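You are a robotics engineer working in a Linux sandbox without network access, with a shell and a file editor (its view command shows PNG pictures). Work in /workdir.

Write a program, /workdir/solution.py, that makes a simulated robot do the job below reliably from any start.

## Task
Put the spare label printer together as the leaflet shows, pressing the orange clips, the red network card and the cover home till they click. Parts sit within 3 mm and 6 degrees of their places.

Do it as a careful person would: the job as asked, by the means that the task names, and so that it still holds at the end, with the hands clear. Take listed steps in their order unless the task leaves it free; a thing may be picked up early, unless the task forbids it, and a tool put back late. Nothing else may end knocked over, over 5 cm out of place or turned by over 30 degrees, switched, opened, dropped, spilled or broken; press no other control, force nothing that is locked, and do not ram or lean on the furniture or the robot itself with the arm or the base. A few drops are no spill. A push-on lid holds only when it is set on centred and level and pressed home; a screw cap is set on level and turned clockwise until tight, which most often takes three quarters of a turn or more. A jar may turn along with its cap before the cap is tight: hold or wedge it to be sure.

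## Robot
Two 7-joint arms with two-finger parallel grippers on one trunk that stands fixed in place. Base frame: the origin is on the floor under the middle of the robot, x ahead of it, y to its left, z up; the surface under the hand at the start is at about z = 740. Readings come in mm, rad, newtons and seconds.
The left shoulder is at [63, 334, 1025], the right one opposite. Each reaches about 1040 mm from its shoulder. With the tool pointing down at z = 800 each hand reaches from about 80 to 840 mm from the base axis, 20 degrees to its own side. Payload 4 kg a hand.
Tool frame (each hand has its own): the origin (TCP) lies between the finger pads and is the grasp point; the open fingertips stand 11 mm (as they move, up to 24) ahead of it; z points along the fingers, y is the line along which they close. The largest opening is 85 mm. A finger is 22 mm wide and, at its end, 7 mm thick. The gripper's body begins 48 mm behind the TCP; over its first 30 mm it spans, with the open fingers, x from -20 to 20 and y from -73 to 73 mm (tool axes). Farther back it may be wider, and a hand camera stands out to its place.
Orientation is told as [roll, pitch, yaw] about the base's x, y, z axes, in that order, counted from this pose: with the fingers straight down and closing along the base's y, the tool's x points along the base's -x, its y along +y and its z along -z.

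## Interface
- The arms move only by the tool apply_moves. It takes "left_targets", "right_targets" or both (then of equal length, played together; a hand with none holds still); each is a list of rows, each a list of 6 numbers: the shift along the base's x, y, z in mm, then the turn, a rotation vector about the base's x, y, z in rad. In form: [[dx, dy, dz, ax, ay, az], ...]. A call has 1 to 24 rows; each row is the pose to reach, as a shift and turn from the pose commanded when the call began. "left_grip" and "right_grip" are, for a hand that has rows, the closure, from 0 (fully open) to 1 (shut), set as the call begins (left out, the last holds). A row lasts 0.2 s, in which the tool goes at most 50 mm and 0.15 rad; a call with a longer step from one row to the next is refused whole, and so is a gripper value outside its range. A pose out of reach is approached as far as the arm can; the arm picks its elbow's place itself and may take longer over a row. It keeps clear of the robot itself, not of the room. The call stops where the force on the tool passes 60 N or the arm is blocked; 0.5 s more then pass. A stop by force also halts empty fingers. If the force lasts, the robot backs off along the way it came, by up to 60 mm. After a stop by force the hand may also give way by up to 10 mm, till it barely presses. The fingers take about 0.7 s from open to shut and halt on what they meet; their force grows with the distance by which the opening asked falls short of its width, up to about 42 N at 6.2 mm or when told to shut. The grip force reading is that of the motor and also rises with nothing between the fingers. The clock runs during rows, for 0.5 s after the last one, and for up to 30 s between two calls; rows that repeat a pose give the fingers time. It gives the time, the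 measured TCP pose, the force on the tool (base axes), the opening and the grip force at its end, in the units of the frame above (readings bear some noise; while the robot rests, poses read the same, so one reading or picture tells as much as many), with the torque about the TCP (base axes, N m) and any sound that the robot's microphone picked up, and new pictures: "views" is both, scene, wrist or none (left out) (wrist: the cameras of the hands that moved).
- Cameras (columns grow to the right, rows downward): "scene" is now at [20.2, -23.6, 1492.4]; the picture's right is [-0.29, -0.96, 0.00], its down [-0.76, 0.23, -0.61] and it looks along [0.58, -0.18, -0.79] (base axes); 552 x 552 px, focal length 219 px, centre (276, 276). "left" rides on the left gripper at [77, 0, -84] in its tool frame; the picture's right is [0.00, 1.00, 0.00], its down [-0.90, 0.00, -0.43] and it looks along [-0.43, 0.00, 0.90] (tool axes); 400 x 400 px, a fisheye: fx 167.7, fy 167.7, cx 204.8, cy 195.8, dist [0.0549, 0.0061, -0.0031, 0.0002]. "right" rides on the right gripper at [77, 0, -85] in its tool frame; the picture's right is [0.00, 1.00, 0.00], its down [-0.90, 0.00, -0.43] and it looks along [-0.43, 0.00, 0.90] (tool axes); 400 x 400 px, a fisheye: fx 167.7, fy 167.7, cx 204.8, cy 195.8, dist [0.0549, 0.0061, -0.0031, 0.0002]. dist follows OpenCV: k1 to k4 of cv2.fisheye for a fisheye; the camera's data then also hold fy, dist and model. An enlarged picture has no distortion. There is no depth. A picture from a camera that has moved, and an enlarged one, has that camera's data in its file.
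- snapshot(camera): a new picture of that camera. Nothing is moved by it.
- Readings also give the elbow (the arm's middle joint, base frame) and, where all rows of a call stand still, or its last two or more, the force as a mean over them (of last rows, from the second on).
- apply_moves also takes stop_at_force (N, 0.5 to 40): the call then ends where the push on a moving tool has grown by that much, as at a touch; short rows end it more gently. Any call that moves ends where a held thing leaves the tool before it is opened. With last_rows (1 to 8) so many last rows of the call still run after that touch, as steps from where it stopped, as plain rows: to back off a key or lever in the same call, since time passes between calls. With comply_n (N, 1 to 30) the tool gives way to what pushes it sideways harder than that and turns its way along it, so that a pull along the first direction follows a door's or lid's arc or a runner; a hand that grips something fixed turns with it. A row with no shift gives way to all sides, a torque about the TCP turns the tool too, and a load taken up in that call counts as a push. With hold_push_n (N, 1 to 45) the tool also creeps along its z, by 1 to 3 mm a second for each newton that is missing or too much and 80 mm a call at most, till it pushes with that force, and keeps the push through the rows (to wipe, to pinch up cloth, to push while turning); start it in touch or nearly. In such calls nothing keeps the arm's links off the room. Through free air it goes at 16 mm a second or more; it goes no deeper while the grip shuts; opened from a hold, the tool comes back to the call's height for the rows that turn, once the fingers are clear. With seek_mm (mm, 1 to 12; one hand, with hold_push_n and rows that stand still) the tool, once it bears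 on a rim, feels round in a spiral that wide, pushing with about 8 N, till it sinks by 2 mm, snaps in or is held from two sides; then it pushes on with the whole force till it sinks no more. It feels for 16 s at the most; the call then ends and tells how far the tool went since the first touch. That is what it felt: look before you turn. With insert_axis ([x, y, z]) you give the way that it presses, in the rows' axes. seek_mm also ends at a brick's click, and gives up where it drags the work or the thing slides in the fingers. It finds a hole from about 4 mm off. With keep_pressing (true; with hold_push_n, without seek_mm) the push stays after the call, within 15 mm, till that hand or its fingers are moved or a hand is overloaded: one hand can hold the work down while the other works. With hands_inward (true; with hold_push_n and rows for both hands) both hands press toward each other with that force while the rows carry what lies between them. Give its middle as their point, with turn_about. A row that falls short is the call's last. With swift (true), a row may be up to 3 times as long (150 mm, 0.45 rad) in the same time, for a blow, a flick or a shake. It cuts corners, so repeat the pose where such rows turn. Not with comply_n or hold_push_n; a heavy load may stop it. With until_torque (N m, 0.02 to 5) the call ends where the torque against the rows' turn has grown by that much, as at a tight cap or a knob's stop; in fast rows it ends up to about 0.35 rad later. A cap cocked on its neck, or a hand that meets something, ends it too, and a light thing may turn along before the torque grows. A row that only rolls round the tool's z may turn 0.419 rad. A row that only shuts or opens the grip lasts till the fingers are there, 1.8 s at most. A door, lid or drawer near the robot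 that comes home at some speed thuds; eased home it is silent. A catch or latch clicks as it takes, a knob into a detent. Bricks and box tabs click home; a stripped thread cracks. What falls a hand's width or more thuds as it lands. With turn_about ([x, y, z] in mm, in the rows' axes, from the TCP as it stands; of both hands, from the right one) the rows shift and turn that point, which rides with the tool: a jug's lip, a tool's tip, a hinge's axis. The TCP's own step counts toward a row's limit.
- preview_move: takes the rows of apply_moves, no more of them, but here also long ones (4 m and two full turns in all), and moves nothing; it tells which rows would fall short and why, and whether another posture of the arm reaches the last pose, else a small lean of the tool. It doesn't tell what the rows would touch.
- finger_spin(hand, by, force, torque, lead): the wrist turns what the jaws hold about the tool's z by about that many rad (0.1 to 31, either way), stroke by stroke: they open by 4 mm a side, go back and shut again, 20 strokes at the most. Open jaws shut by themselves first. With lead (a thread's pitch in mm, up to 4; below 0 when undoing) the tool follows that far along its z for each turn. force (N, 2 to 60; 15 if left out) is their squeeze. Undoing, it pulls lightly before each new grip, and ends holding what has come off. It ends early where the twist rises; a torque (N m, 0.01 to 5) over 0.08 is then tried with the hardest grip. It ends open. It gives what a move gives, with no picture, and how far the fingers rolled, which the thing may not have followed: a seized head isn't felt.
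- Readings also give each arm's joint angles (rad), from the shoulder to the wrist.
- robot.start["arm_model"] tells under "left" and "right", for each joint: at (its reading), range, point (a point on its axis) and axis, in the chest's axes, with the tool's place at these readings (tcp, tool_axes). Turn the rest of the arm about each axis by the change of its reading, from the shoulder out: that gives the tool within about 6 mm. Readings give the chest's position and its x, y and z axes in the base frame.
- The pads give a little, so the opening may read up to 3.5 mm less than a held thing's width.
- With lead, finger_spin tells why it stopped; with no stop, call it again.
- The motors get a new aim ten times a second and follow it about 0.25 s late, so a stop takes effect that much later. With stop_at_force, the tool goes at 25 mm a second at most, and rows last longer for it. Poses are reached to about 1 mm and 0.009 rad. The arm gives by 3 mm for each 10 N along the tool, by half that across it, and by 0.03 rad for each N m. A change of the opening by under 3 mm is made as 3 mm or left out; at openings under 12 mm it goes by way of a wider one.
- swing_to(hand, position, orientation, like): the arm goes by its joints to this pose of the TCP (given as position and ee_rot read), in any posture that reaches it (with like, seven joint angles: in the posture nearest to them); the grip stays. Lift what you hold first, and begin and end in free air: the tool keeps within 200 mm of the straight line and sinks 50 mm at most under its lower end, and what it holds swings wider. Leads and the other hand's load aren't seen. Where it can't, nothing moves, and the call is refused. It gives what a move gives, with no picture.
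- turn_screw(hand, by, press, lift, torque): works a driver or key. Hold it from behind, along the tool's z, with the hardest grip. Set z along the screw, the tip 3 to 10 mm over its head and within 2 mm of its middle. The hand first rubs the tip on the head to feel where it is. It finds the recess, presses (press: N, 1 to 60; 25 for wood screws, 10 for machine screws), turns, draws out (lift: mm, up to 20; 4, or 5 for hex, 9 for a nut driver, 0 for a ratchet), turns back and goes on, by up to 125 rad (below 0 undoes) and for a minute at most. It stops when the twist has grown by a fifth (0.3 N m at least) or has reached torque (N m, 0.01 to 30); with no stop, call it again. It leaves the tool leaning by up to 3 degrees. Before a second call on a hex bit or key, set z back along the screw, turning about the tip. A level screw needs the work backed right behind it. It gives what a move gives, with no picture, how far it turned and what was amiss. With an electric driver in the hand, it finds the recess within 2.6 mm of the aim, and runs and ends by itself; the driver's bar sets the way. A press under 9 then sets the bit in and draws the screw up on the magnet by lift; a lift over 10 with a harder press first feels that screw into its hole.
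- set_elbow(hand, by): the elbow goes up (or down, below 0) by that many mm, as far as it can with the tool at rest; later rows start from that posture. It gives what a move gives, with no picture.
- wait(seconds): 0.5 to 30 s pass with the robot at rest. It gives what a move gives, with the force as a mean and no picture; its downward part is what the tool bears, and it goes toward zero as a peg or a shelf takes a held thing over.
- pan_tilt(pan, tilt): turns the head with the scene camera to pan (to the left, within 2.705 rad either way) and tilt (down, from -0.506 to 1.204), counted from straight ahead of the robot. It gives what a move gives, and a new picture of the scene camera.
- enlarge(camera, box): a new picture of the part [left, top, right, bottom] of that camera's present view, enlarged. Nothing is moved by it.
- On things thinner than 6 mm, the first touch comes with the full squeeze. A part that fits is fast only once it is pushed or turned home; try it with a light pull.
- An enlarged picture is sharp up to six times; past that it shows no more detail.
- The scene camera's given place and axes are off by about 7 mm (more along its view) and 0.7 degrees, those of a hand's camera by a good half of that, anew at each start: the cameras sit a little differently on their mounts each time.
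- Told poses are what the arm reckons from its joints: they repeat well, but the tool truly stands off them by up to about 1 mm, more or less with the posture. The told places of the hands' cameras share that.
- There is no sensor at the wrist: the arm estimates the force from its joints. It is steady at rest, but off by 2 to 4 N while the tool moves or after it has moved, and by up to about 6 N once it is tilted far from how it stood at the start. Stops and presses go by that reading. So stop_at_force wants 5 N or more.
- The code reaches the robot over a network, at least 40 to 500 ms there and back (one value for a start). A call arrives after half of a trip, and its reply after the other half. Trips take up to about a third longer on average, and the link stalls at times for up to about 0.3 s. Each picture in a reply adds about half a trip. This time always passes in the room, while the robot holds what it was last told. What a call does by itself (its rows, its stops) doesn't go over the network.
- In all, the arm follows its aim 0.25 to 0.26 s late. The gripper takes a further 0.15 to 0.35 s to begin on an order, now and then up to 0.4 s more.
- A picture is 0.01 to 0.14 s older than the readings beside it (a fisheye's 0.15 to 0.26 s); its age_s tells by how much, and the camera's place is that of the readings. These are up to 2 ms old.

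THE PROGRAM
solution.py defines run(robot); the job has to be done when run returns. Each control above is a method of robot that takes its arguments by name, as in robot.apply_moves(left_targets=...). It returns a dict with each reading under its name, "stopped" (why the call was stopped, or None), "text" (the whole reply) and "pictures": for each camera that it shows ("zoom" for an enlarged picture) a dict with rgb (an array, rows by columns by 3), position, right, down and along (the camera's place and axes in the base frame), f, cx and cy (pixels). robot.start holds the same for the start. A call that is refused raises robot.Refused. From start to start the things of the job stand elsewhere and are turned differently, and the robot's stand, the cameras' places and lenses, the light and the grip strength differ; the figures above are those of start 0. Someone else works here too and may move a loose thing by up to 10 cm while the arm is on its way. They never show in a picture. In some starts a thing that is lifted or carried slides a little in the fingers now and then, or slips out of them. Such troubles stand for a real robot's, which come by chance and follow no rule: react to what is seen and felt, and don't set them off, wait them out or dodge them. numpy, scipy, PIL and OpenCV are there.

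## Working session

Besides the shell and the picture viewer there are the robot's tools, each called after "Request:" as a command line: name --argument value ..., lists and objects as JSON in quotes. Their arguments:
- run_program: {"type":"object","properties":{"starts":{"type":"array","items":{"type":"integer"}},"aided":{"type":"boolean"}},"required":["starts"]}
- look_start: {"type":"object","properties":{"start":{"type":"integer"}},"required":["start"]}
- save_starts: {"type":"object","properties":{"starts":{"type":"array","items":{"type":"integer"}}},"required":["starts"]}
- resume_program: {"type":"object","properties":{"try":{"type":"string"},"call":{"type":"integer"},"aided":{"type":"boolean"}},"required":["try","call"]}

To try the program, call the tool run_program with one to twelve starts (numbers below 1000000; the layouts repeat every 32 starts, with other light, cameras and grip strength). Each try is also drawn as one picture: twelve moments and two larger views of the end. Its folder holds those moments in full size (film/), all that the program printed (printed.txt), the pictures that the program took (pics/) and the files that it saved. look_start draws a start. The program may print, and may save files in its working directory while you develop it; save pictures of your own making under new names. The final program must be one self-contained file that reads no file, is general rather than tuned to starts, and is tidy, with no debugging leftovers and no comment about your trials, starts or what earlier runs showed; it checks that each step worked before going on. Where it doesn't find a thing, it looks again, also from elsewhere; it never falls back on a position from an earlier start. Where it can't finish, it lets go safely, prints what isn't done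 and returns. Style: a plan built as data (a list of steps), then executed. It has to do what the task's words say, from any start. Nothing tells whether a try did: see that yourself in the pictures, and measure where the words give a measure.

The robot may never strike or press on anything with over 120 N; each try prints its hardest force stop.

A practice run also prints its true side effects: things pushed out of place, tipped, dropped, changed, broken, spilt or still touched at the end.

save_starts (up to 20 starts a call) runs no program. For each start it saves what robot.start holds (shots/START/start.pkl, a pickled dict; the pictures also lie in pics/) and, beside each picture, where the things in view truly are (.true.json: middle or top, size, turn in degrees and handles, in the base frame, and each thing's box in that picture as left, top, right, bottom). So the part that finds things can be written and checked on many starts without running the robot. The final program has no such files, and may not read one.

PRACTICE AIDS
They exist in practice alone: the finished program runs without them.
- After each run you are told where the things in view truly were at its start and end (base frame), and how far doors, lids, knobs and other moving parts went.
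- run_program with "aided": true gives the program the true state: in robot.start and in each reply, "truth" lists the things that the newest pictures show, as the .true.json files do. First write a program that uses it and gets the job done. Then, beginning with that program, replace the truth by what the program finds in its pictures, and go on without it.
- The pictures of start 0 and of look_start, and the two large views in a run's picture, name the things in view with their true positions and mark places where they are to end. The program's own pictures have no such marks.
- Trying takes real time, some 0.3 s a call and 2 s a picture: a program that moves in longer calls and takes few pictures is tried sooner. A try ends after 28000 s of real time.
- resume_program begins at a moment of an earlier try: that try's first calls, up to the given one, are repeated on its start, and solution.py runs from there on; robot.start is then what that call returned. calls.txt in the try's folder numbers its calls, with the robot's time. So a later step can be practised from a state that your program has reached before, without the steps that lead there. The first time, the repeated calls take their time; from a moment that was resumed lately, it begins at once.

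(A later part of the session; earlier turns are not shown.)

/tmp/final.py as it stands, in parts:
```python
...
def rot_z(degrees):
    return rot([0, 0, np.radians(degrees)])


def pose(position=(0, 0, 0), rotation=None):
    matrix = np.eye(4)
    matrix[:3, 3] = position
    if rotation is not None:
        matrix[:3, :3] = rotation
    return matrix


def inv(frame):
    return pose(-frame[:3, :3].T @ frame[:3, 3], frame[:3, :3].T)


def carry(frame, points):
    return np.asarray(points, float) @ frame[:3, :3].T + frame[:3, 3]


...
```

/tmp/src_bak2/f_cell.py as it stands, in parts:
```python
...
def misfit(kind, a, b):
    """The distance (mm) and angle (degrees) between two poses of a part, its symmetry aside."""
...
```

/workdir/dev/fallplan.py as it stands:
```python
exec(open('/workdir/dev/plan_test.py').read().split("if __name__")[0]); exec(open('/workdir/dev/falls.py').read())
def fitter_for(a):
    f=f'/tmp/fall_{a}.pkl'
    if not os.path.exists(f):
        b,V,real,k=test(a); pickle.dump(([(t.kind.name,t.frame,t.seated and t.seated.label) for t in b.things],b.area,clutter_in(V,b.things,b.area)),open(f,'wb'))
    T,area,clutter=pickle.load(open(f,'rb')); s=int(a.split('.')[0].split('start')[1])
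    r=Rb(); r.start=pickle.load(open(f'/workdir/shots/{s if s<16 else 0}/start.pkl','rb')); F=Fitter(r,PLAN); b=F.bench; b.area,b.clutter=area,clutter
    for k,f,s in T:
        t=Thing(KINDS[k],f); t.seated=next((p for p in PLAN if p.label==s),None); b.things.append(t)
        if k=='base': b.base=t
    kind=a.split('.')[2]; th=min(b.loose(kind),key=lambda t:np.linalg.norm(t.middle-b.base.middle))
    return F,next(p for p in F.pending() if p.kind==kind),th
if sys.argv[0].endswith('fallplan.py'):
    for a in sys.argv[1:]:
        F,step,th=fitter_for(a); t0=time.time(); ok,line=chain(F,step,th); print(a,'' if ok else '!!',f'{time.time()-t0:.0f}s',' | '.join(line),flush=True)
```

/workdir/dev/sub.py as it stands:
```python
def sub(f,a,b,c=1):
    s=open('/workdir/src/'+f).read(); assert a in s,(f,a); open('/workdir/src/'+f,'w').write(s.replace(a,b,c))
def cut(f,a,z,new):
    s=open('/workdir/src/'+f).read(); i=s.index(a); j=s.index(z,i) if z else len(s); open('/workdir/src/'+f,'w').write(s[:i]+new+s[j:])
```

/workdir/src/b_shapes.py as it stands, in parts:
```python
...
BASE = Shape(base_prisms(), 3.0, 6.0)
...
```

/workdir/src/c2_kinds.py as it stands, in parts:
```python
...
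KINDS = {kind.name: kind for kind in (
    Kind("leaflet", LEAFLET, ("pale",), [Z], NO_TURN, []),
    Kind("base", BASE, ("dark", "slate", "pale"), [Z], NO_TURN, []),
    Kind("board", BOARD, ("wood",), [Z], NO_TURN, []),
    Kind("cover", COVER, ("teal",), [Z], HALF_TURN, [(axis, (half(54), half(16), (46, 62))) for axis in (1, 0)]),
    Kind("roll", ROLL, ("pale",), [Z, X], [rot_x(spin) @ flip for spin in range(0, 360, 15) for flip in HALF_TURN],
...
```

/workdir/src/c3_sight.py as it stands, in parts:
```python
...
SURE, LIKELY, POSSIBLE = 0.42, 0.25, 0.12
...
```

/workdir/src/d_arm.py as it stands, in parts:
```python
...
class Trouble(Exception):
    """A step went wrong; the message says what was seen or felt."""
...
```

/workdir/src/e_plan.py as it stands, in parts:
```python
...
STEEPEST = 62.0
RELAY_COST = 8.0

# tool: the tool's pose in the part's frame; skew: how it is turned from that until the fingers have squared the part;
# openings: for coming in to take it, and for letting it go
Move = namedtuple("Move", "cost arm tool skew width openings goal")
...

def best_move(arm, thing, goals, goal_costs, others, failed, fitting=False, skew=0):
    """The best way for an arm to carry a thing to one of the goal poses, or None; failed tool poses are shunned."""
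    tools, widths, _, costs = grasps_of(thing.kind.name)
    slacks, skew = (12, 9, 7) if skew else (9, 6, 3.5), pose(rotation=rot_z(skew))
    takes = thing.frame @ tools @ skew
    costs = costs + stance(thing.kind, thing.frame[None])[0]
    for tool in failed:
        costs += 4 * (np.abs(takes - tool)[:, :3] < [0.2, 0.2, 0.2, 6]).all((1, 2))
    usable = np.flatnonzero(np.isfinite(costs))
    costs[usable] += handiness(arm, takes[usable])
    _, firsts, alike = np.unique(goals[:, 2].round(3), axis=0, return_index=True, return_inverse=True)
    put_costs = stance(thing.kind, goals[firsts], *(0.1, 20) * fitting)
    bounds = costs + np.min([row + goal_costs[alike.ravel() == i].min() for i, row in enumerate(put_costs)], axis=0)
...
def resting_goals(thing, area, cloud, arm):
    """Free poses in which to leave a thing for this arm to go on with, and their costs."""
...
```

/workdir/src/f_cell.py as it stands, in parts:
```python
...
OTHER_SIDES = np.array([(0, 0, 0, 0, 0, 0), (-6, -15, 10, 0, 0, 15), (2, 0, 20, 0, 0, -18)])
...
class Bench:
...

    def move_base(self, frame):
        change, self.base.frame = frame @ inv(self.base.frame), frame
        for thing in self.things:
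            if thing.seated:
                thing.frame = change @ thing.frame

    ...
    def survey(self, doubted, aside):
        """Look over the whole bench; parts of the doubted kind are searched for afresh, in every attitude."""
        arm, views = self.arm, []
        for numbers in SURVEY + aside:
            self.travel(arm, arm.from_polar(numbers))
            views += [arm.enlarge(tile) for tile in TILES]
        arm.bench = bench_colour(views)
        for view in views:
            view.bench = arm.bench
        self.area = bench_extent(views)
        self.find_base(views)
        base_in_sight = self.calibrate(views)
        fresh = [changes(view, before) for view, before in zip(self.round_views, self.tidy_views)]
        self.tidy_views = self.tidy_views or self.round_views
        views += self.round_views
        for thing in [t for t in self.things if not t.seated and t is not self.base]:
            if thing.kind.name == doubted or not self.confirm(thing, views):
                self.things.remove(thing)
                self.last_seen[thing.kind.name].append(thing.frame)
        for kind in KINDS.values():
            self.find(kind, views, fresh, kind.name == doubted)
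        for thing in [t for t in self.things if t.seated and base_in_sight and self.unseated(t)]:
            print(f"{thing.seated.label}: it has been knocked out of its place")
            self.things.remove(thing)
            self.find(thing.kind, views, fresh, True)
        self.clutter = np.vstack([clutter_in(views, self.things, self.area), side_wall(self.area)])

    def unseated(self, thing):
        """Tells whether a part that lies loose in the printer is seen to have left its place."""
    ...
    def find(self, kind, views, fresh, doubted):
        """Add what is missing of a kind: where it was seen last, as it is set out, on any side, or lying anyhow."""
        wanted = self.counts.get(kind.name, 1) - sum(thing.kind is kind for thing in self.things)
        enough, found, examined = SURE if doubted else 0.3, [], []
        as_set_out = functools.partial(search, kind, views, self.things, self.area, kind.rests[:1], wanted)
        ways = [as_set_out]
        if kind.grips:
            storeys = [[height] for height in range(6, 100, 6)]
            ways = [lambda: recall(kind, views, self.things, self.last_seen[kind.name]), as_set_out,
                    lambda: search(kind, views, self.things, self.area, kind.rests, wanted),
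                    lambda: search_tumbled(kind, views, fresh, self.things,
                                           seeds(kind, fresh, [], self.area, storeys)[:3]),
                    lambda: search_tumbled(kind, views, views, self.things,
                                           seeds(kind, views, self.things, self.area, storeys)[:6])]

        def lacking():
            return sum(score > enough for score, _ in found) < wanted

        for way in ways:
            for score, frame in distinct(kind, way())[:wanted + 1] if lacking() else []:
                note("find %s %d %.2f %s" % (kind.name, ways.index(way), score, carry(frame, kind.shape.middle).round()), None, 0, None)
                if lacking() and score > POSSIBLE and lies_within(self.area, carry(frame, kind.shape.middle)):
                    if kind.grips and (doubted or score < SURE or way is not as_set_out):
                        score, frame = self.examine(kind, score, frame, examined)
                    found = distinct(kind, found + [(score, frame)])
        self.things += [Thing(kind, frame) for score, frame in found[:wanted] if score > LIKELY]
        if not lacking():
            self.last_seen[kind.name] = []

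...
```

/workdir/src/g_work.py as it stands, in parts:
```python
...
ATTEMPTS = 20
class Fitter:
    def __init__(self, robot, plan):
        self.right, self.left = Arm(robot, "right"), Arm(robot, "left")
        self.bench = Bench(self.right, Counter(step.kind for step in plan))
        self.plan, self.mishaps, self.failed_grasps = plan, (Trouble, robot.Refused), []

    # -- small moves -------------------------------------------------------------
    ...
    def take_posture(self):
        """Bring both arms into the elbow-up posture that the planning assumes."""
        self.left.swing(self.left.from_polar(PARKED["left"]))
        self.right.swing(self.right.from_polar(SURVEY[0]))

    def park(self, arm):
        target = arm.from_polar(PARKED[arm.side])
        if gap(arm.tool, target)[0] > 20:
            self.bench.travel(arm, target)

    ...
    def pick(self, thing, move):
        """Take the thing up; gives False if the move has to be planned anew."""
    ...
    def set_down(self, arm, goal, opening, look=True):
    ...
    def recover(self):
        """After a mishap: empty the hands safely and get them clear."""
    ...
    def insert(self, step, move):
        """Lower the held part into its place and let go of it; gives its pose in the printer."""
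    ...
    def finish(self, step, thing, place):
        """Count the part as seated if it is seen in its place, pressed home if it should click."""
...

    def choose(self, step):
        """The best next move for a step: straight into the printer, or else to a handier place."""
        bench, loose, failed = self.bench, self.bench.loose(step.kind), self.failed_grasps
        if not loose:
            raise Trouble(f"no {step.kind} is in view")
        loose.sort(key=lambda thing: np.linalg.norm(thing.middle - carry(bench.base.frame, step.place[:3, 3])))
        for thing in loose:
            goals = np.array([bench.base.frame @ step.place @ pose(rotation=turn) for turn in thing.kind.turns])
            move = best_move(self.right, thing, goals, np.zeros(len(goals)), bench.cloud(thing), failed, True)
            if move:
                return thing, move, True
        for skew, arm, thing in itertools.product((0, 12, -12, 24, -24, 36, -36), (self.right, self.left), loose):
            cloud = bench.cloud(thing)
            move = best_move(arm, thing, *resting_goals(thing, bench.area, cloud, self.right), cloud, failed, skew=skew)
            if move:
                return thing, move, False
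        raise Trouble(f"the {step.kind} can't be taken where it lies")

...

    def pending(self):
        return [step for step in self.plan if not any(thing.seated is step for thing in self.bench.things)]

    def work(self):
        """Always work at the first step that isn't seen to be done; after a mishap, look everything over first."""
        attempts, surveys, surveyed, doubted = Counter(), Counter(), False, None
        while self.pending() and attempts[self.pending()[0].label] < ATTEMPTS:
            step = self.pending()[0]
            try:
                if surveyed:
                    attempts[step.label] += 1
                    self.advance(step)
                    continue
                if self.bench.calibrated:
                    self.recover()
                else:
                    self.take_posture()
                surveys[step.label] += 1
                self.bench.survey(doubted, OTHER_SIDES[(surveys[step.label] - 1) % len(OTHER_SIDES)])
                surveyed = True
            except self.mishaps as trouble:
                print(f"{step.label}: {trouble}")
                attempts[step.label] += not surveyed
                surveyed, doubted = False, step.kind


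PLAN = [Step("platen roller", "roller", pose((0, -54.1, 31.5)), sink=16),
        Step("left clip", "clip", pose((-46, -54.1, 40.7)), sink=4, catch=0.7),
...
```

```bash
cd /workdir; export OMP_NUM_THREADS=1 OPENBLAS_NUM_THREADS=1; cp -r src /tmp/src_bak5; python3 - <<'E'
exec(open('/workdir/dev/sub.py').read())
# off-centre grasps
sub('e_plan.py','''RELAY_COST = 8.0
''','''RELAY_COST = 8.0
# For a part in a tight spot: by how many degrees and mm the shutting fingers may turn and push it, the least first
SKEWS = sorted(itertools.product(range(-36, 37, 12), range(-12, 13, 6)), key=lambda s: abs(s[0]) + 2.5 * abs(s[1]))
''')
sub('e_plan.py',"skew: how it is turned from that until the fingers have squared the part;","skew: how it is off from that until the fingers have squared the part;")
sub('e_plan.py','fitting=False, skew=0):','fitting=False, skew=(0, 0)):')
sub('e_plan.py','''    slacks, skew = (12, 9, 7) if skew else (9, 6, 3.5), pose(rotation=rot_z(skew))
''','''    slacks = np.add((12, 9, 7) if skew[0] else (9, 6, 3.5), abs(skew[1]))
    skew = pose(skew[1] * Y, rot_z(skew[0]))
''')
# strays
sub('f_cell.py','''    def move_base(self''','''    def astray(self):
        """The loose parts that lie in or on the printer."""
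        return [t for t in self.things if t.kind.grips and not t.seated and np.all(
            np.abs(carry(inv(self.base.frame) @ t.frame, t.shape.skin)[:, :2]) < BASE.high[:2] - 5, axis=1).any()]

    def missing(self, kind):
        return self.counts.get(kind.name, 1) - sum(thing.kind is kind for thing in self.things)

    def move_base(self''')
sub('f_cell.py','''        wanted = self.counts.get(kind.name, 1) - sum(thing.kind is kind for thing in self.things)
        enough, found, examined = SURE if doubted else 0.3, [], []''','''        wanted, enough, found, examined = self.missing(kind), SURE if doubted else 0.3, [], []''')
sub('f_cell.py','''        for thing in [t for t in self.things if t.seated and base_in_sight and self.unseated(t)]:''','''        uncovered = base_in_sight and not self.astray() and not any(self.missing(KINDS[name]) for name in self.counts)
        for thing in [t for t in self.things if t.seated and uncovered and self.unseated(t)]:''')
cut('g_work.py','    def choose(self, step):','    def pending(self):','''    def way_in(self, step):
        """The thing and move that do a step at one go, or None."""
        bench, home = self.bench, self.bench.base.frame @ step.place
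        for thing in sorted(bench.loose(step.kind), key=lambda thing: np.linalg.norm(thing.middle - home[:3, 3])):
            goals = np.array([home @ pose(rotation=turn) for turn in thing.kind.turns])
            move = best_move(self.right, thing, goals, np.zeros(len(goals)), bench.cloud(thing), self.failed_grasps,
                             fitting=True)
            if move:
                return thing, move
        return None

    def way_aside(self, things):
        """The thing and move that bring one of the things to a free and handier place on the bench, or None."""
        clouds = [self.bench.cloud(thing) for thing in things]
        goals = [resting_goals(thing, self.bench.area, cloud, self.right) for thing, cloud in zip(things, clouds)]
        for arm, skew in [(self.right, SKEWS[0]), (self.left, SKEWS[0])] + [(self.right, s) for s in SKEWS[1:]]:
            for thing, cloud, places in zip(things, clouds, goals):
                move = best_move(arm, thing, *places, cloud, self.failed_grasps, skew=skew)
                if move:
                    return thing, move
        return None

    def advance(self, step):
        """One move toward the end of a step; whatever lies astray in the printer comes out first."""
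        bench, loose = self.bench, self.bench.loose(step.kind)
        if not loose:
            raise Trouble(f"no {step.kind} is in view")
        for thing in loose:
            at_home = max(misfit(thing.kind, thing.frame, bench.base.frame @ step.place)) < 2
            if at_home and self.finish(step, thing, step.place):
                return
        astray = bench.astray()
        clearing = self.way_aside(astray)
        fitting = not clearing and self.way_in(step)
        way = clearing or fitting or self.way_aside([thing for thing in loose if thing not in astray])
        if not way:
            raise Trouble(f"the {step.kind} can't be taken where it lies")
        thing, move = way
        print(step.label, "direct" if fitting else "via", move.arm.side, round(move.cost, 1), move.width, move.openings, move.skew[:2, 1].round(2), move.skew[1, 3])
        lay = thing.frame
        if move.arm is self.left:
            self.park(self.right)
        if self.pick(thing, move):
            if fitting:
                self.finish(step, thing, self.insert(step, move))
            else:
                thing.left_poses.append(lay)
                self.set_down(move.arm, move.goal, move.openings[1])
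            self.surveyed = thing not in astray
        self.park(self.left)

    def look_over(self, doubted, count):
        """Get the hands clear and survey the bench, each time from other sides."""
        if self.bench.calibrated:
            self.recover()
        else:
            self.take_posture()
        self.bench.survey(doubted, OTHER_SIDES[count % len(OTHER_SIDES)])
        self.surveyed = True

''')
cut('g_work.py','        attempts, surveys, surveyed, doubted','PLAN = [','''        attempts, surveys, doubted = Counter(), Counter(), None
        while self.pending() and attempts[self.pending()[0].label] < ATTEMPTS:
            step = self.pending()[0]
            try:
                if self.surveyed:
                    attempts[step.label] += 1
                    self.advance(step)
                else:
                    surveys[step.label] += 1
                    self.look_over(doubted, surveys[step.label] - 1)
                    doubted = None
            except self.mishaps as trouble:
                print(f"{step.label}: {trouble}")
                attempts[step.label] += not self.surveyed
                self.surveyed, doubted = False, step.kind


''')
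sub('g_work.py','''        self.plan, self.mishaps, self.failed_grasps = plan, (Trouble, robot.Refused), []
''','''        self.plan, self.mishaps = plan, (Trouble, robot.Refused)
        self.surveyed, self.failed_grasps = False, []
''')
E
sed -n 14,40p dev/fallplan.py; grep -n "choose" dev/*.py | head
```

```text
    for a in sys.argv[1:]:
        F,step,th=fitter_for(a); t0=time.time(); ok,line=chain(F,step,th); print(a,'' if ok else '!!',f'{time.time()-t0:.0f}s',' | '.join(line),flush=True)
dev/plan_test.py:19:        try: t,m,fit_=F.choose(step)
```

```bash
cd /workdir && ls && wc -l src/* && cat dev/mk.sh dev/final.sh && cat src/g_work.py
```

```text
data
dev
pics
runs
shots
solution.py
src
start0
   201 src/a_geom.py
   110 src/b_shapes.py
   208 src/c1_view.py
    82 src/c2_kinds.py
   418 src/c3_sight.py
   160 src/d_arm.py
   207 src/e_plan.py
   287 src/f_cell.py
   337 src/g_work.py
  2010 total
#!/bin/bash
cd /workdir; cat src/*.py "$@" > solution.py; python3 -c "import ast;ast.parse(open('/workdir/solution.py').read())"
#!/bin/bash
# the program without the development notes
cd /workdir; cat src/*.py | grep -v '^ *note(' | grep -v 'print(step.label, "direct"' > ${1:-solution.py}; python3 -c "import ast;ast.parse(open('${1:-solution.py}').read())"
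# ---------------------------------------------------------------------------
# The handling
# ---------------------------------------------------------------------------
TOUCH = 7.0
ATTEMPTS = 20


class Fitter:
    def __init__(self, robot, plan):
        self.right, self.left = Arm(robot, "right"), Arm(robot, "left")
        self.bench = Bench(self.right, Counter(step.kind for step in plan))
        self.plan, self.mishaps = plan, (Trouble, robot.Refused)
        self.surveyed, self.failed_grasps = False, []

    # -- small moves -------------------------------------------------------------
    @staticmethod
    def creep(arm, target, step=3.0, force=TOUCH):
        """A short straight move that ends at a touch; tells whether it did."""
        return arm.follow([target], step, 0.03, stop_at_force=force) is not None

    @staticmethod
    def align(arm, target):
        for _ in range(3):
            if max(gap(arm.tool, target)) > 0.15:
                arm.follow([target], 4, 0.03, 3)

    def take_posture(self):
        """Bring both arms into the elbow-up posture that the planning assumes."""
        self.left.swing(self.left.from_polar(PARKED["left"]))
        self.right.swing(self.right.from_polar(SURVEY[0]))

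    def park(self, arm):
        target = arm.from_polar(PARKED[arm.side])
        if gap(arm.tool, target)[0] > 20:
            self.bench.travel(arm, target)

    def check_load(self, arm, needed=False):
        """See that the thing is still held, and where the camera allows it, how."""
        if arm.opening < arm.load.width - 3:
            raise Trouble(f"the {arm.load.thing.kind.name} is no longer in the fingers")
        if arm is self.bench.arm:
            self.bench.sight_load(needed)

    # -- taking and leaving --------------------------------------------------------
    def approach(self, thing, move):
        """Bring the open fingers round the thing; gives False, with the hand clear, if it lies otherwise."""
        arm, tool, views = move.arm, move.tool @ move.skew, []
        planned = thing.frame @ tool
        if arm.opening > move.openings[0]:
            arm.set_fingers(move.openings[0])
        self.bench.travel(arm, backed(planned))
        if arm.opening < move.openings[0] - 1.5:
            arm.set_fingers(move.openings[0])
        for distance in (BACK_OFF, 25):
            if self.creep(arm, backed(thing.frame @ tool, distance), 5):
                raise Trouble(f"the fingers met something above the {thing.kind.name}")
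            if arm is self.bench.arm:
                self.bench.sight(thing, views)
            if max(gap(thing.frame @ tool, planned)) > 5:
                arm.follow([backed(arm.tool, BACK_OFF - distance)], 10)
                return False
        grasp = thing.frame @ tool
        self.align(arm, backed(grasp, 25))
        if self.creep(arm, grasp) and gap(arm.tool, grasp)[0] > 2:
            raise Trouble(f"the fingers met something beside the {thing.kind.name}")
        return True

    def lift(self, thing, move):
        """Shut the fingers on the thing and raise it."""
        arm = move.arm
        place = move.skew @ inv(arm.tool) @ thing.frame
        place[1, 3] = inv(move.tool)[1, 3]
        arm.set_fingers(0)
        if not -3.5 < arm.opening - move.width < 2.5 + 25 * abs(move.skew[0, 1]):
            message = f"the fingers shut to {arm.opening:.0f} mm on the {thing.kind.name}"
            arm.set_fingers(move.openings[0])
            raise Trouble(message)
        arm.load = Load(thing, place, min(arm.opening, move.width))
        if self.creep(arm, shifted(arm.tool, 20 * UP), 5, 15):
            self.let_go(arm, move.openings[0])
            raise Trouble(f"the {thing.kind.name} is caught")
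        arm.follow([shifted(arm.tool, 30 * UP)], 15)

    def pick(self, thing, move):
        """Take the thing up; gives False if the move has to be planned anew."""
        self.failed_grasps.append(thing.frame @ move.tool @ move.skew)
        if not self.approach(thing, move):
            return False
        self.lift(thing, move)
        self.failed_grasps.pop()
        self.check_load(move.arm)
        return True

    @staticmethod
    def let_go(arm, opening):
        arm.load.thing.frame, arm.load = arm.tool @ arm.load.place, None
        arm.set_fingers(opening)
        arm.follow([backed(arm.tool, 24)], 4, rest=0)
        arm.follow([backed(arm.tool, BACK_OFF - 24)], 20)

    def set_down(self, arm, goal, opening, look=True):
        thing = arm.load.thing
        self.bench.travel(arm, shifted(goal, 40 * UP) @ inv(arm.load.place))
        if look:
            self.check_load(arm)
            self.align(arm, shifted(goal, 40 * UP) @ inv(arm.load.place))
        if not self.creep(arm, shifted(goal, 8 * UP) @ inv(arm.load.place), 4):
            self.creep(arm, shifted(goal, -6 * UP) @ inv(arm.load.place), 1.0)
        note("down", thing, 0, arm.tool @ arm.load.place, goal)
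        self.let_go(arm, opening)
        thing.frame = laid_flat(thing.kind, goal, BENCH)

    def stow(self, arm):
        """Put what the hand holds down on a free place, as it is held."""
        thing, place, width = arm.load
        goals, costs = resting_goals(thing, self.bench.area, self.bench.cloud(thing), self.right)
        tools = goals @ inv(place)
        best = np.argmin(costs + handiness(arm, tools) + 20 * (1 + tools[:, 2, 2]) ** 2)
        self.set_down(arm, goals[best], width + 10, look=False)

    def recover(self):
        """After a mishap: empty the hands safely and get them clear."""
        for arm in (self.right, self.left):
            arm.call("wait", seconds=1.0)
            if arm.load and arm.opening < arm.load.width - 3:
                self.bench.things.remove(arm.load.thing)
                arm.load = None
            if arm.load:
                self.stow(arm)
            elif arm.tool[2, 3] < CRUISE + 20:
                self.creep(arm, backed(arm.tool, 40), 5, 15)
        self.park(self.left)

    def withdraw(self):
        """Leave the work with both hands empty and clear of it."""
        for _ in range(3):
            try:
                self.recover()
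                self.park(self.right)
                return
            except self.mishaps as trouble:
                print(f"leaving the work: {trouble}")
        for arm in (self.right, self.left):
            if arm.load:
                self.creep(arm, shifted(arm.tool, (BENCH - arm.tool[2, 3]) * UP), 4)
                self.let_go(arm, arm.load.width + 10)

    # -- fitting -------------------------------------------------------------------
    def look_past(self, seat, height):
        """Fix the base's pose from beside the tool's pose over a seat, where the held part would hide it."""
        arm, bench = self.right, self.bench
        thing, place, _ = arm.load
        back, cloud = unit(seat[:3, 0] * [-1, -1, 0]), bench.cloud(thing)
        spots = [shifted(seat, aside * back + (height + rise) * UP) for aside in (75, 55, 35) for rise in (0, 30, 60)]
        bench.travel(arm, max(spots, key=lambda s: (clearance(thing.shape, s @ place, cloud) > 4, arm.ease(s)[0] > 0)))
        self.check_load(arm)
        bench.sight_base(carry(seat, [75, 0, 80]))

    def insert(self, step, move):
        """Lower the held part into its place and let go of it; gives its pose in the printer."""
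        arm, bench = self.right, self.bench
        thing, place = arm.load.thing, inv(bench.base.frame) @ move.goal

        def above(height):
            return shifted(bench.base.frame @ place, height * UP) @ inv(arm.load.place)

        def aim(height):
            self.check_load(arm, needed=True)
            if not hides_base:
                bench.sight_base(carry(bench.base.frame, place[:3, 3]))
            room = clearance(hand_shape(move.openings[1]), above(0), bench.cloud(thing))
            if room < 0.2 or gap(above(0), move.goal @ move.tool)[1] > 20:
                raise Trouble(f"the {thing.kind.name} has shifted too far in the fingers")
            self.align(arm, above(height))

        def is_down():
            return (arm.tool - above(0))[2, 3] < step.catch + np.clip(step.sink / 2, 2, 3.5)

        high = max(CRUISE + 8 - lowest(thing.shape, move.goal), step.sink + 20)
        hides_base = thing.kind.name == "cover"
        for attempt in range(3):
            if attempt:
                self.creep(arm, shifted(arm.tool, (above(high) - arm.tool)[2, 3] * UP), 5, 15)
            if hides_base:
                self.look_past(above(0), high)
            if hides_base or not attempt:
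                bench.travel(arm, above(high))
            aim(high)
            if self.creep(arm, above(step.sink + 5), 5):
                raise Trouble(f"the {thing.kind.name} met something on its way in")
            aim(step.sink + 5)
            self.creep(arm, above(-4), 1.5)
            note("in", thing, 0, arm.tool @ arm.load.place, bench.base.frame @ place)
            if attempt and not is_down():
                arm.press(12, seek_mm=3)
                note("seek", thing, 0, arm.tool @ arm.load.place, bench.base.frame @ place)
            if is_down():
                break
        else:
            raise Trouble(f"the {thing.kind.name} does not go in")
        for force in (30, 42):
            if step.catch and self.clicks_missing(step):
                arm.press(force)
                note("pressed " + arm.sounds, thing, 0, arm.tool @ arm.load.place, bench.base.frame @ place)
        self.let_go(arm, move.openings[1])
        return place

    def clicks_missing(self, step):
        """Tells whether the step's click is still to come, or a part has been heard to pop out again."""
        sounds = self.right.sounds
        return sounds.count("snap") + sounds.count("click") < bool(step.catch) + sounds.count("pop")

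    def press_home(self, thing):
        """Press on the top of a part with the shut fingers."""
        arm = self.right
        top = carry(thing.frame, [0, 0, thing.shape.high[2]])
        numbers = arm.polar(pose(top + fingertip(0) * UP, HAND_DOWN))
        tool = arm.from_polar(np.r_[numbers[:5], 0])
        self.bench.travel(arm, backed(tool, 30))
        arm.set_fingers(0)
        self.creep(arm, backed(tool, -4), 1.5)
        arm.press(40)
        arm.follow([backed(tool, 30)], 6)

    def finish(self, step, thing, place):
        """Count the part as seated if it is seen in its place, pressed home if it should click."""
        seated = self.bench.inspect(thing, place)
        earlier = [t for t in self.bench.things if t.seated and t.seated.catch and step.kind != "cover"]
        for part in [thing] * bool(step.catch) + earlier * ("pop" in self.right.sounds):
            if seated and self.clicks_missing(step):
                self.press_home(part)
                seated = self.bench.inspect(thing, place)
        if seated:
            thing.seated, self.right.sounds = step, ""
        return seated

    def way_in(self, step):
        """The thing and move that do a step at one go, or None."""
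        bench, home = self.bench, self.bench.base.frame @ step.place
        for thing in sorted(bench.loose(step.kind), key=lambda thing: np.linalg.norm(thing.middle - home[:3, 3])):
            goals = np.array([home @ pose(rotation=turn) for turn in thing.kind.turns])
            move = best_move(self.right, thing, goals, np.zeros(len(goals)), bench.cloud(thing), self.failed_grasps,
                             fitting=True)
            if move:
                return thing, move
        return None

    def way_aside(self, things):
        """The thing and move that bring one of the things to a free and handier place on the bench, or None."""
        clouds = [self.bench.cloud(thing) for thing in things]
        goals = [resting_goals(thing, self.bench.area, cloud, self.right) for thing, cloud in zip(things, clouds)]
        for arm, skew in [(self.right, SKEWS[0]), (self.left, SKEWS[0])] + [(self.right, s) for s in SKEWS[1:]]:
            for thing, cloud, places in zip(things, clouds, goals):
                move = best_move(arm, thing, *places, cloud, self.failed_grasps, skew=skew)
                if move:
                    return thing, move
        return None

    def advance(self, step):
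        """One move toward the end of a step; whatever lies astray in the printer comes out first."""
        bench, loose = self.bench, self.bench.loose(step.kind)
        if not loose:
            raise Trouble(f"no {step.kind} is in view")
        for thing in loose:
            at_home = max(misfit(thing.kind, thing.frame, bench.base.frame @ step.place)) < 2
            if at_home and self.finish(step, thing, step.place):
                return
        astray = bench.astray()
        clearing = self.way_aside(astray)
        fitting = not clearing and self.way_in(step)
        way = clearing or fitting or self.way_aside([thing for thing in loose if thing not in astray])
        if not way:
            raise Trouble(f"the {step.kind} can't be taken where it lies")
        thing, move = way
        print(step.label, "direct" if fitting else "via", move.arm.side, round(move.cost, 1), move.width, move.openings, move.skew[:2, 1].round(2), move.skew[1, 3])
        lay = thing.frame
        if move.arm is self.left:
            self.park(self.right)
        if self.pick(thing, move):
            if fitting:
                self.finish(step, thing, self.insert(step, move))
            else:
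                thing.left_poses.append(lay)
                self.set_down(move.arm, move.goal, move.openings[1])
            self.surveyed = thing not in astray
        self.park(self.left)

    def look_over(self, doubted, count):
        """Get the hands clear and survey the bench, each time from other sides."""
        if self.bench.calibrated:
            self.recover()
        else:
            self.take_posture()
        self.bench.survey(doubted, OTHER_SIDES[count % len(OTHER_SIDES)])
        self.surveyed = True

    def pending(self):
        return [step for step in self.plan if not any(thing.seated is step for thing in self.bench.things)]

    def work(self):
        """Always work at the first step that isn't seen to be done; after a mishap, look everything over first."""
        attempts, surveys, doubted = Counter(), Counter(), None
        while self.pending() and attempts[self.pending()[0].label] < ATTEMPTS:
            step = self.pending()[0]
            try:
                if self.surveyed:
                    attempts[step.label] += 1
                    self.advance(step)
                else:
                    surveys[step.label] += 1
                    self.look_over(doubted, surveys[step.label] - 1)
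                    doubted = None
            except self.mishaps as trouble:
                print(f"{step.label}: {trouble}")
                attempts[step.label] += not self.surveyed
                self.surveyed, doubted = False, step.kind


PLAN = [Step("platen roller", "roller", pose((0, -54.1, 31.5)), sink=16),
        Step("left clip", "clip", pose((-46, -54.1, 40.7)), sink=4, catch=0.7),
        Step("right clip", "clip", pose((46, -54.1, 40.7)), sink=4, catch=0.7),
        Step("print head", "head", pose((0, -37.07, 40)), sink=15),
        Step("peel bar", "bar", pose((0, -92, 12)), sink=30),
        Step("label roll", "roll", pose((0, 50, 51.7)), sink=10),
        Step("left guide", "guide", pose((-36.5, 50, 12), rot_z(180)), sink=8.2),
        Step("right guide", "guide", pose((36.5, 50, 12)), sink=8.2),
        Step("network card", "card", pose((-62, 50, 12)), sink=17.2, catch=4.5),
        Step("battery", "battery", pose((62, 50, 12)), sink=23.2),
        Step("cover", "cover", pose((0, 12.5, 43)), sink=7.4, catch=1.3)]


def run(robot):
    fitter = Fitter(robot, PLAN)
    fitter.work()
    fitter.withdraw()
    left_over = [step.label for step in fitter.pending()]
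    print("Not done: " + ", ".join(left_over) if left_over else "The printer is put together.")
```

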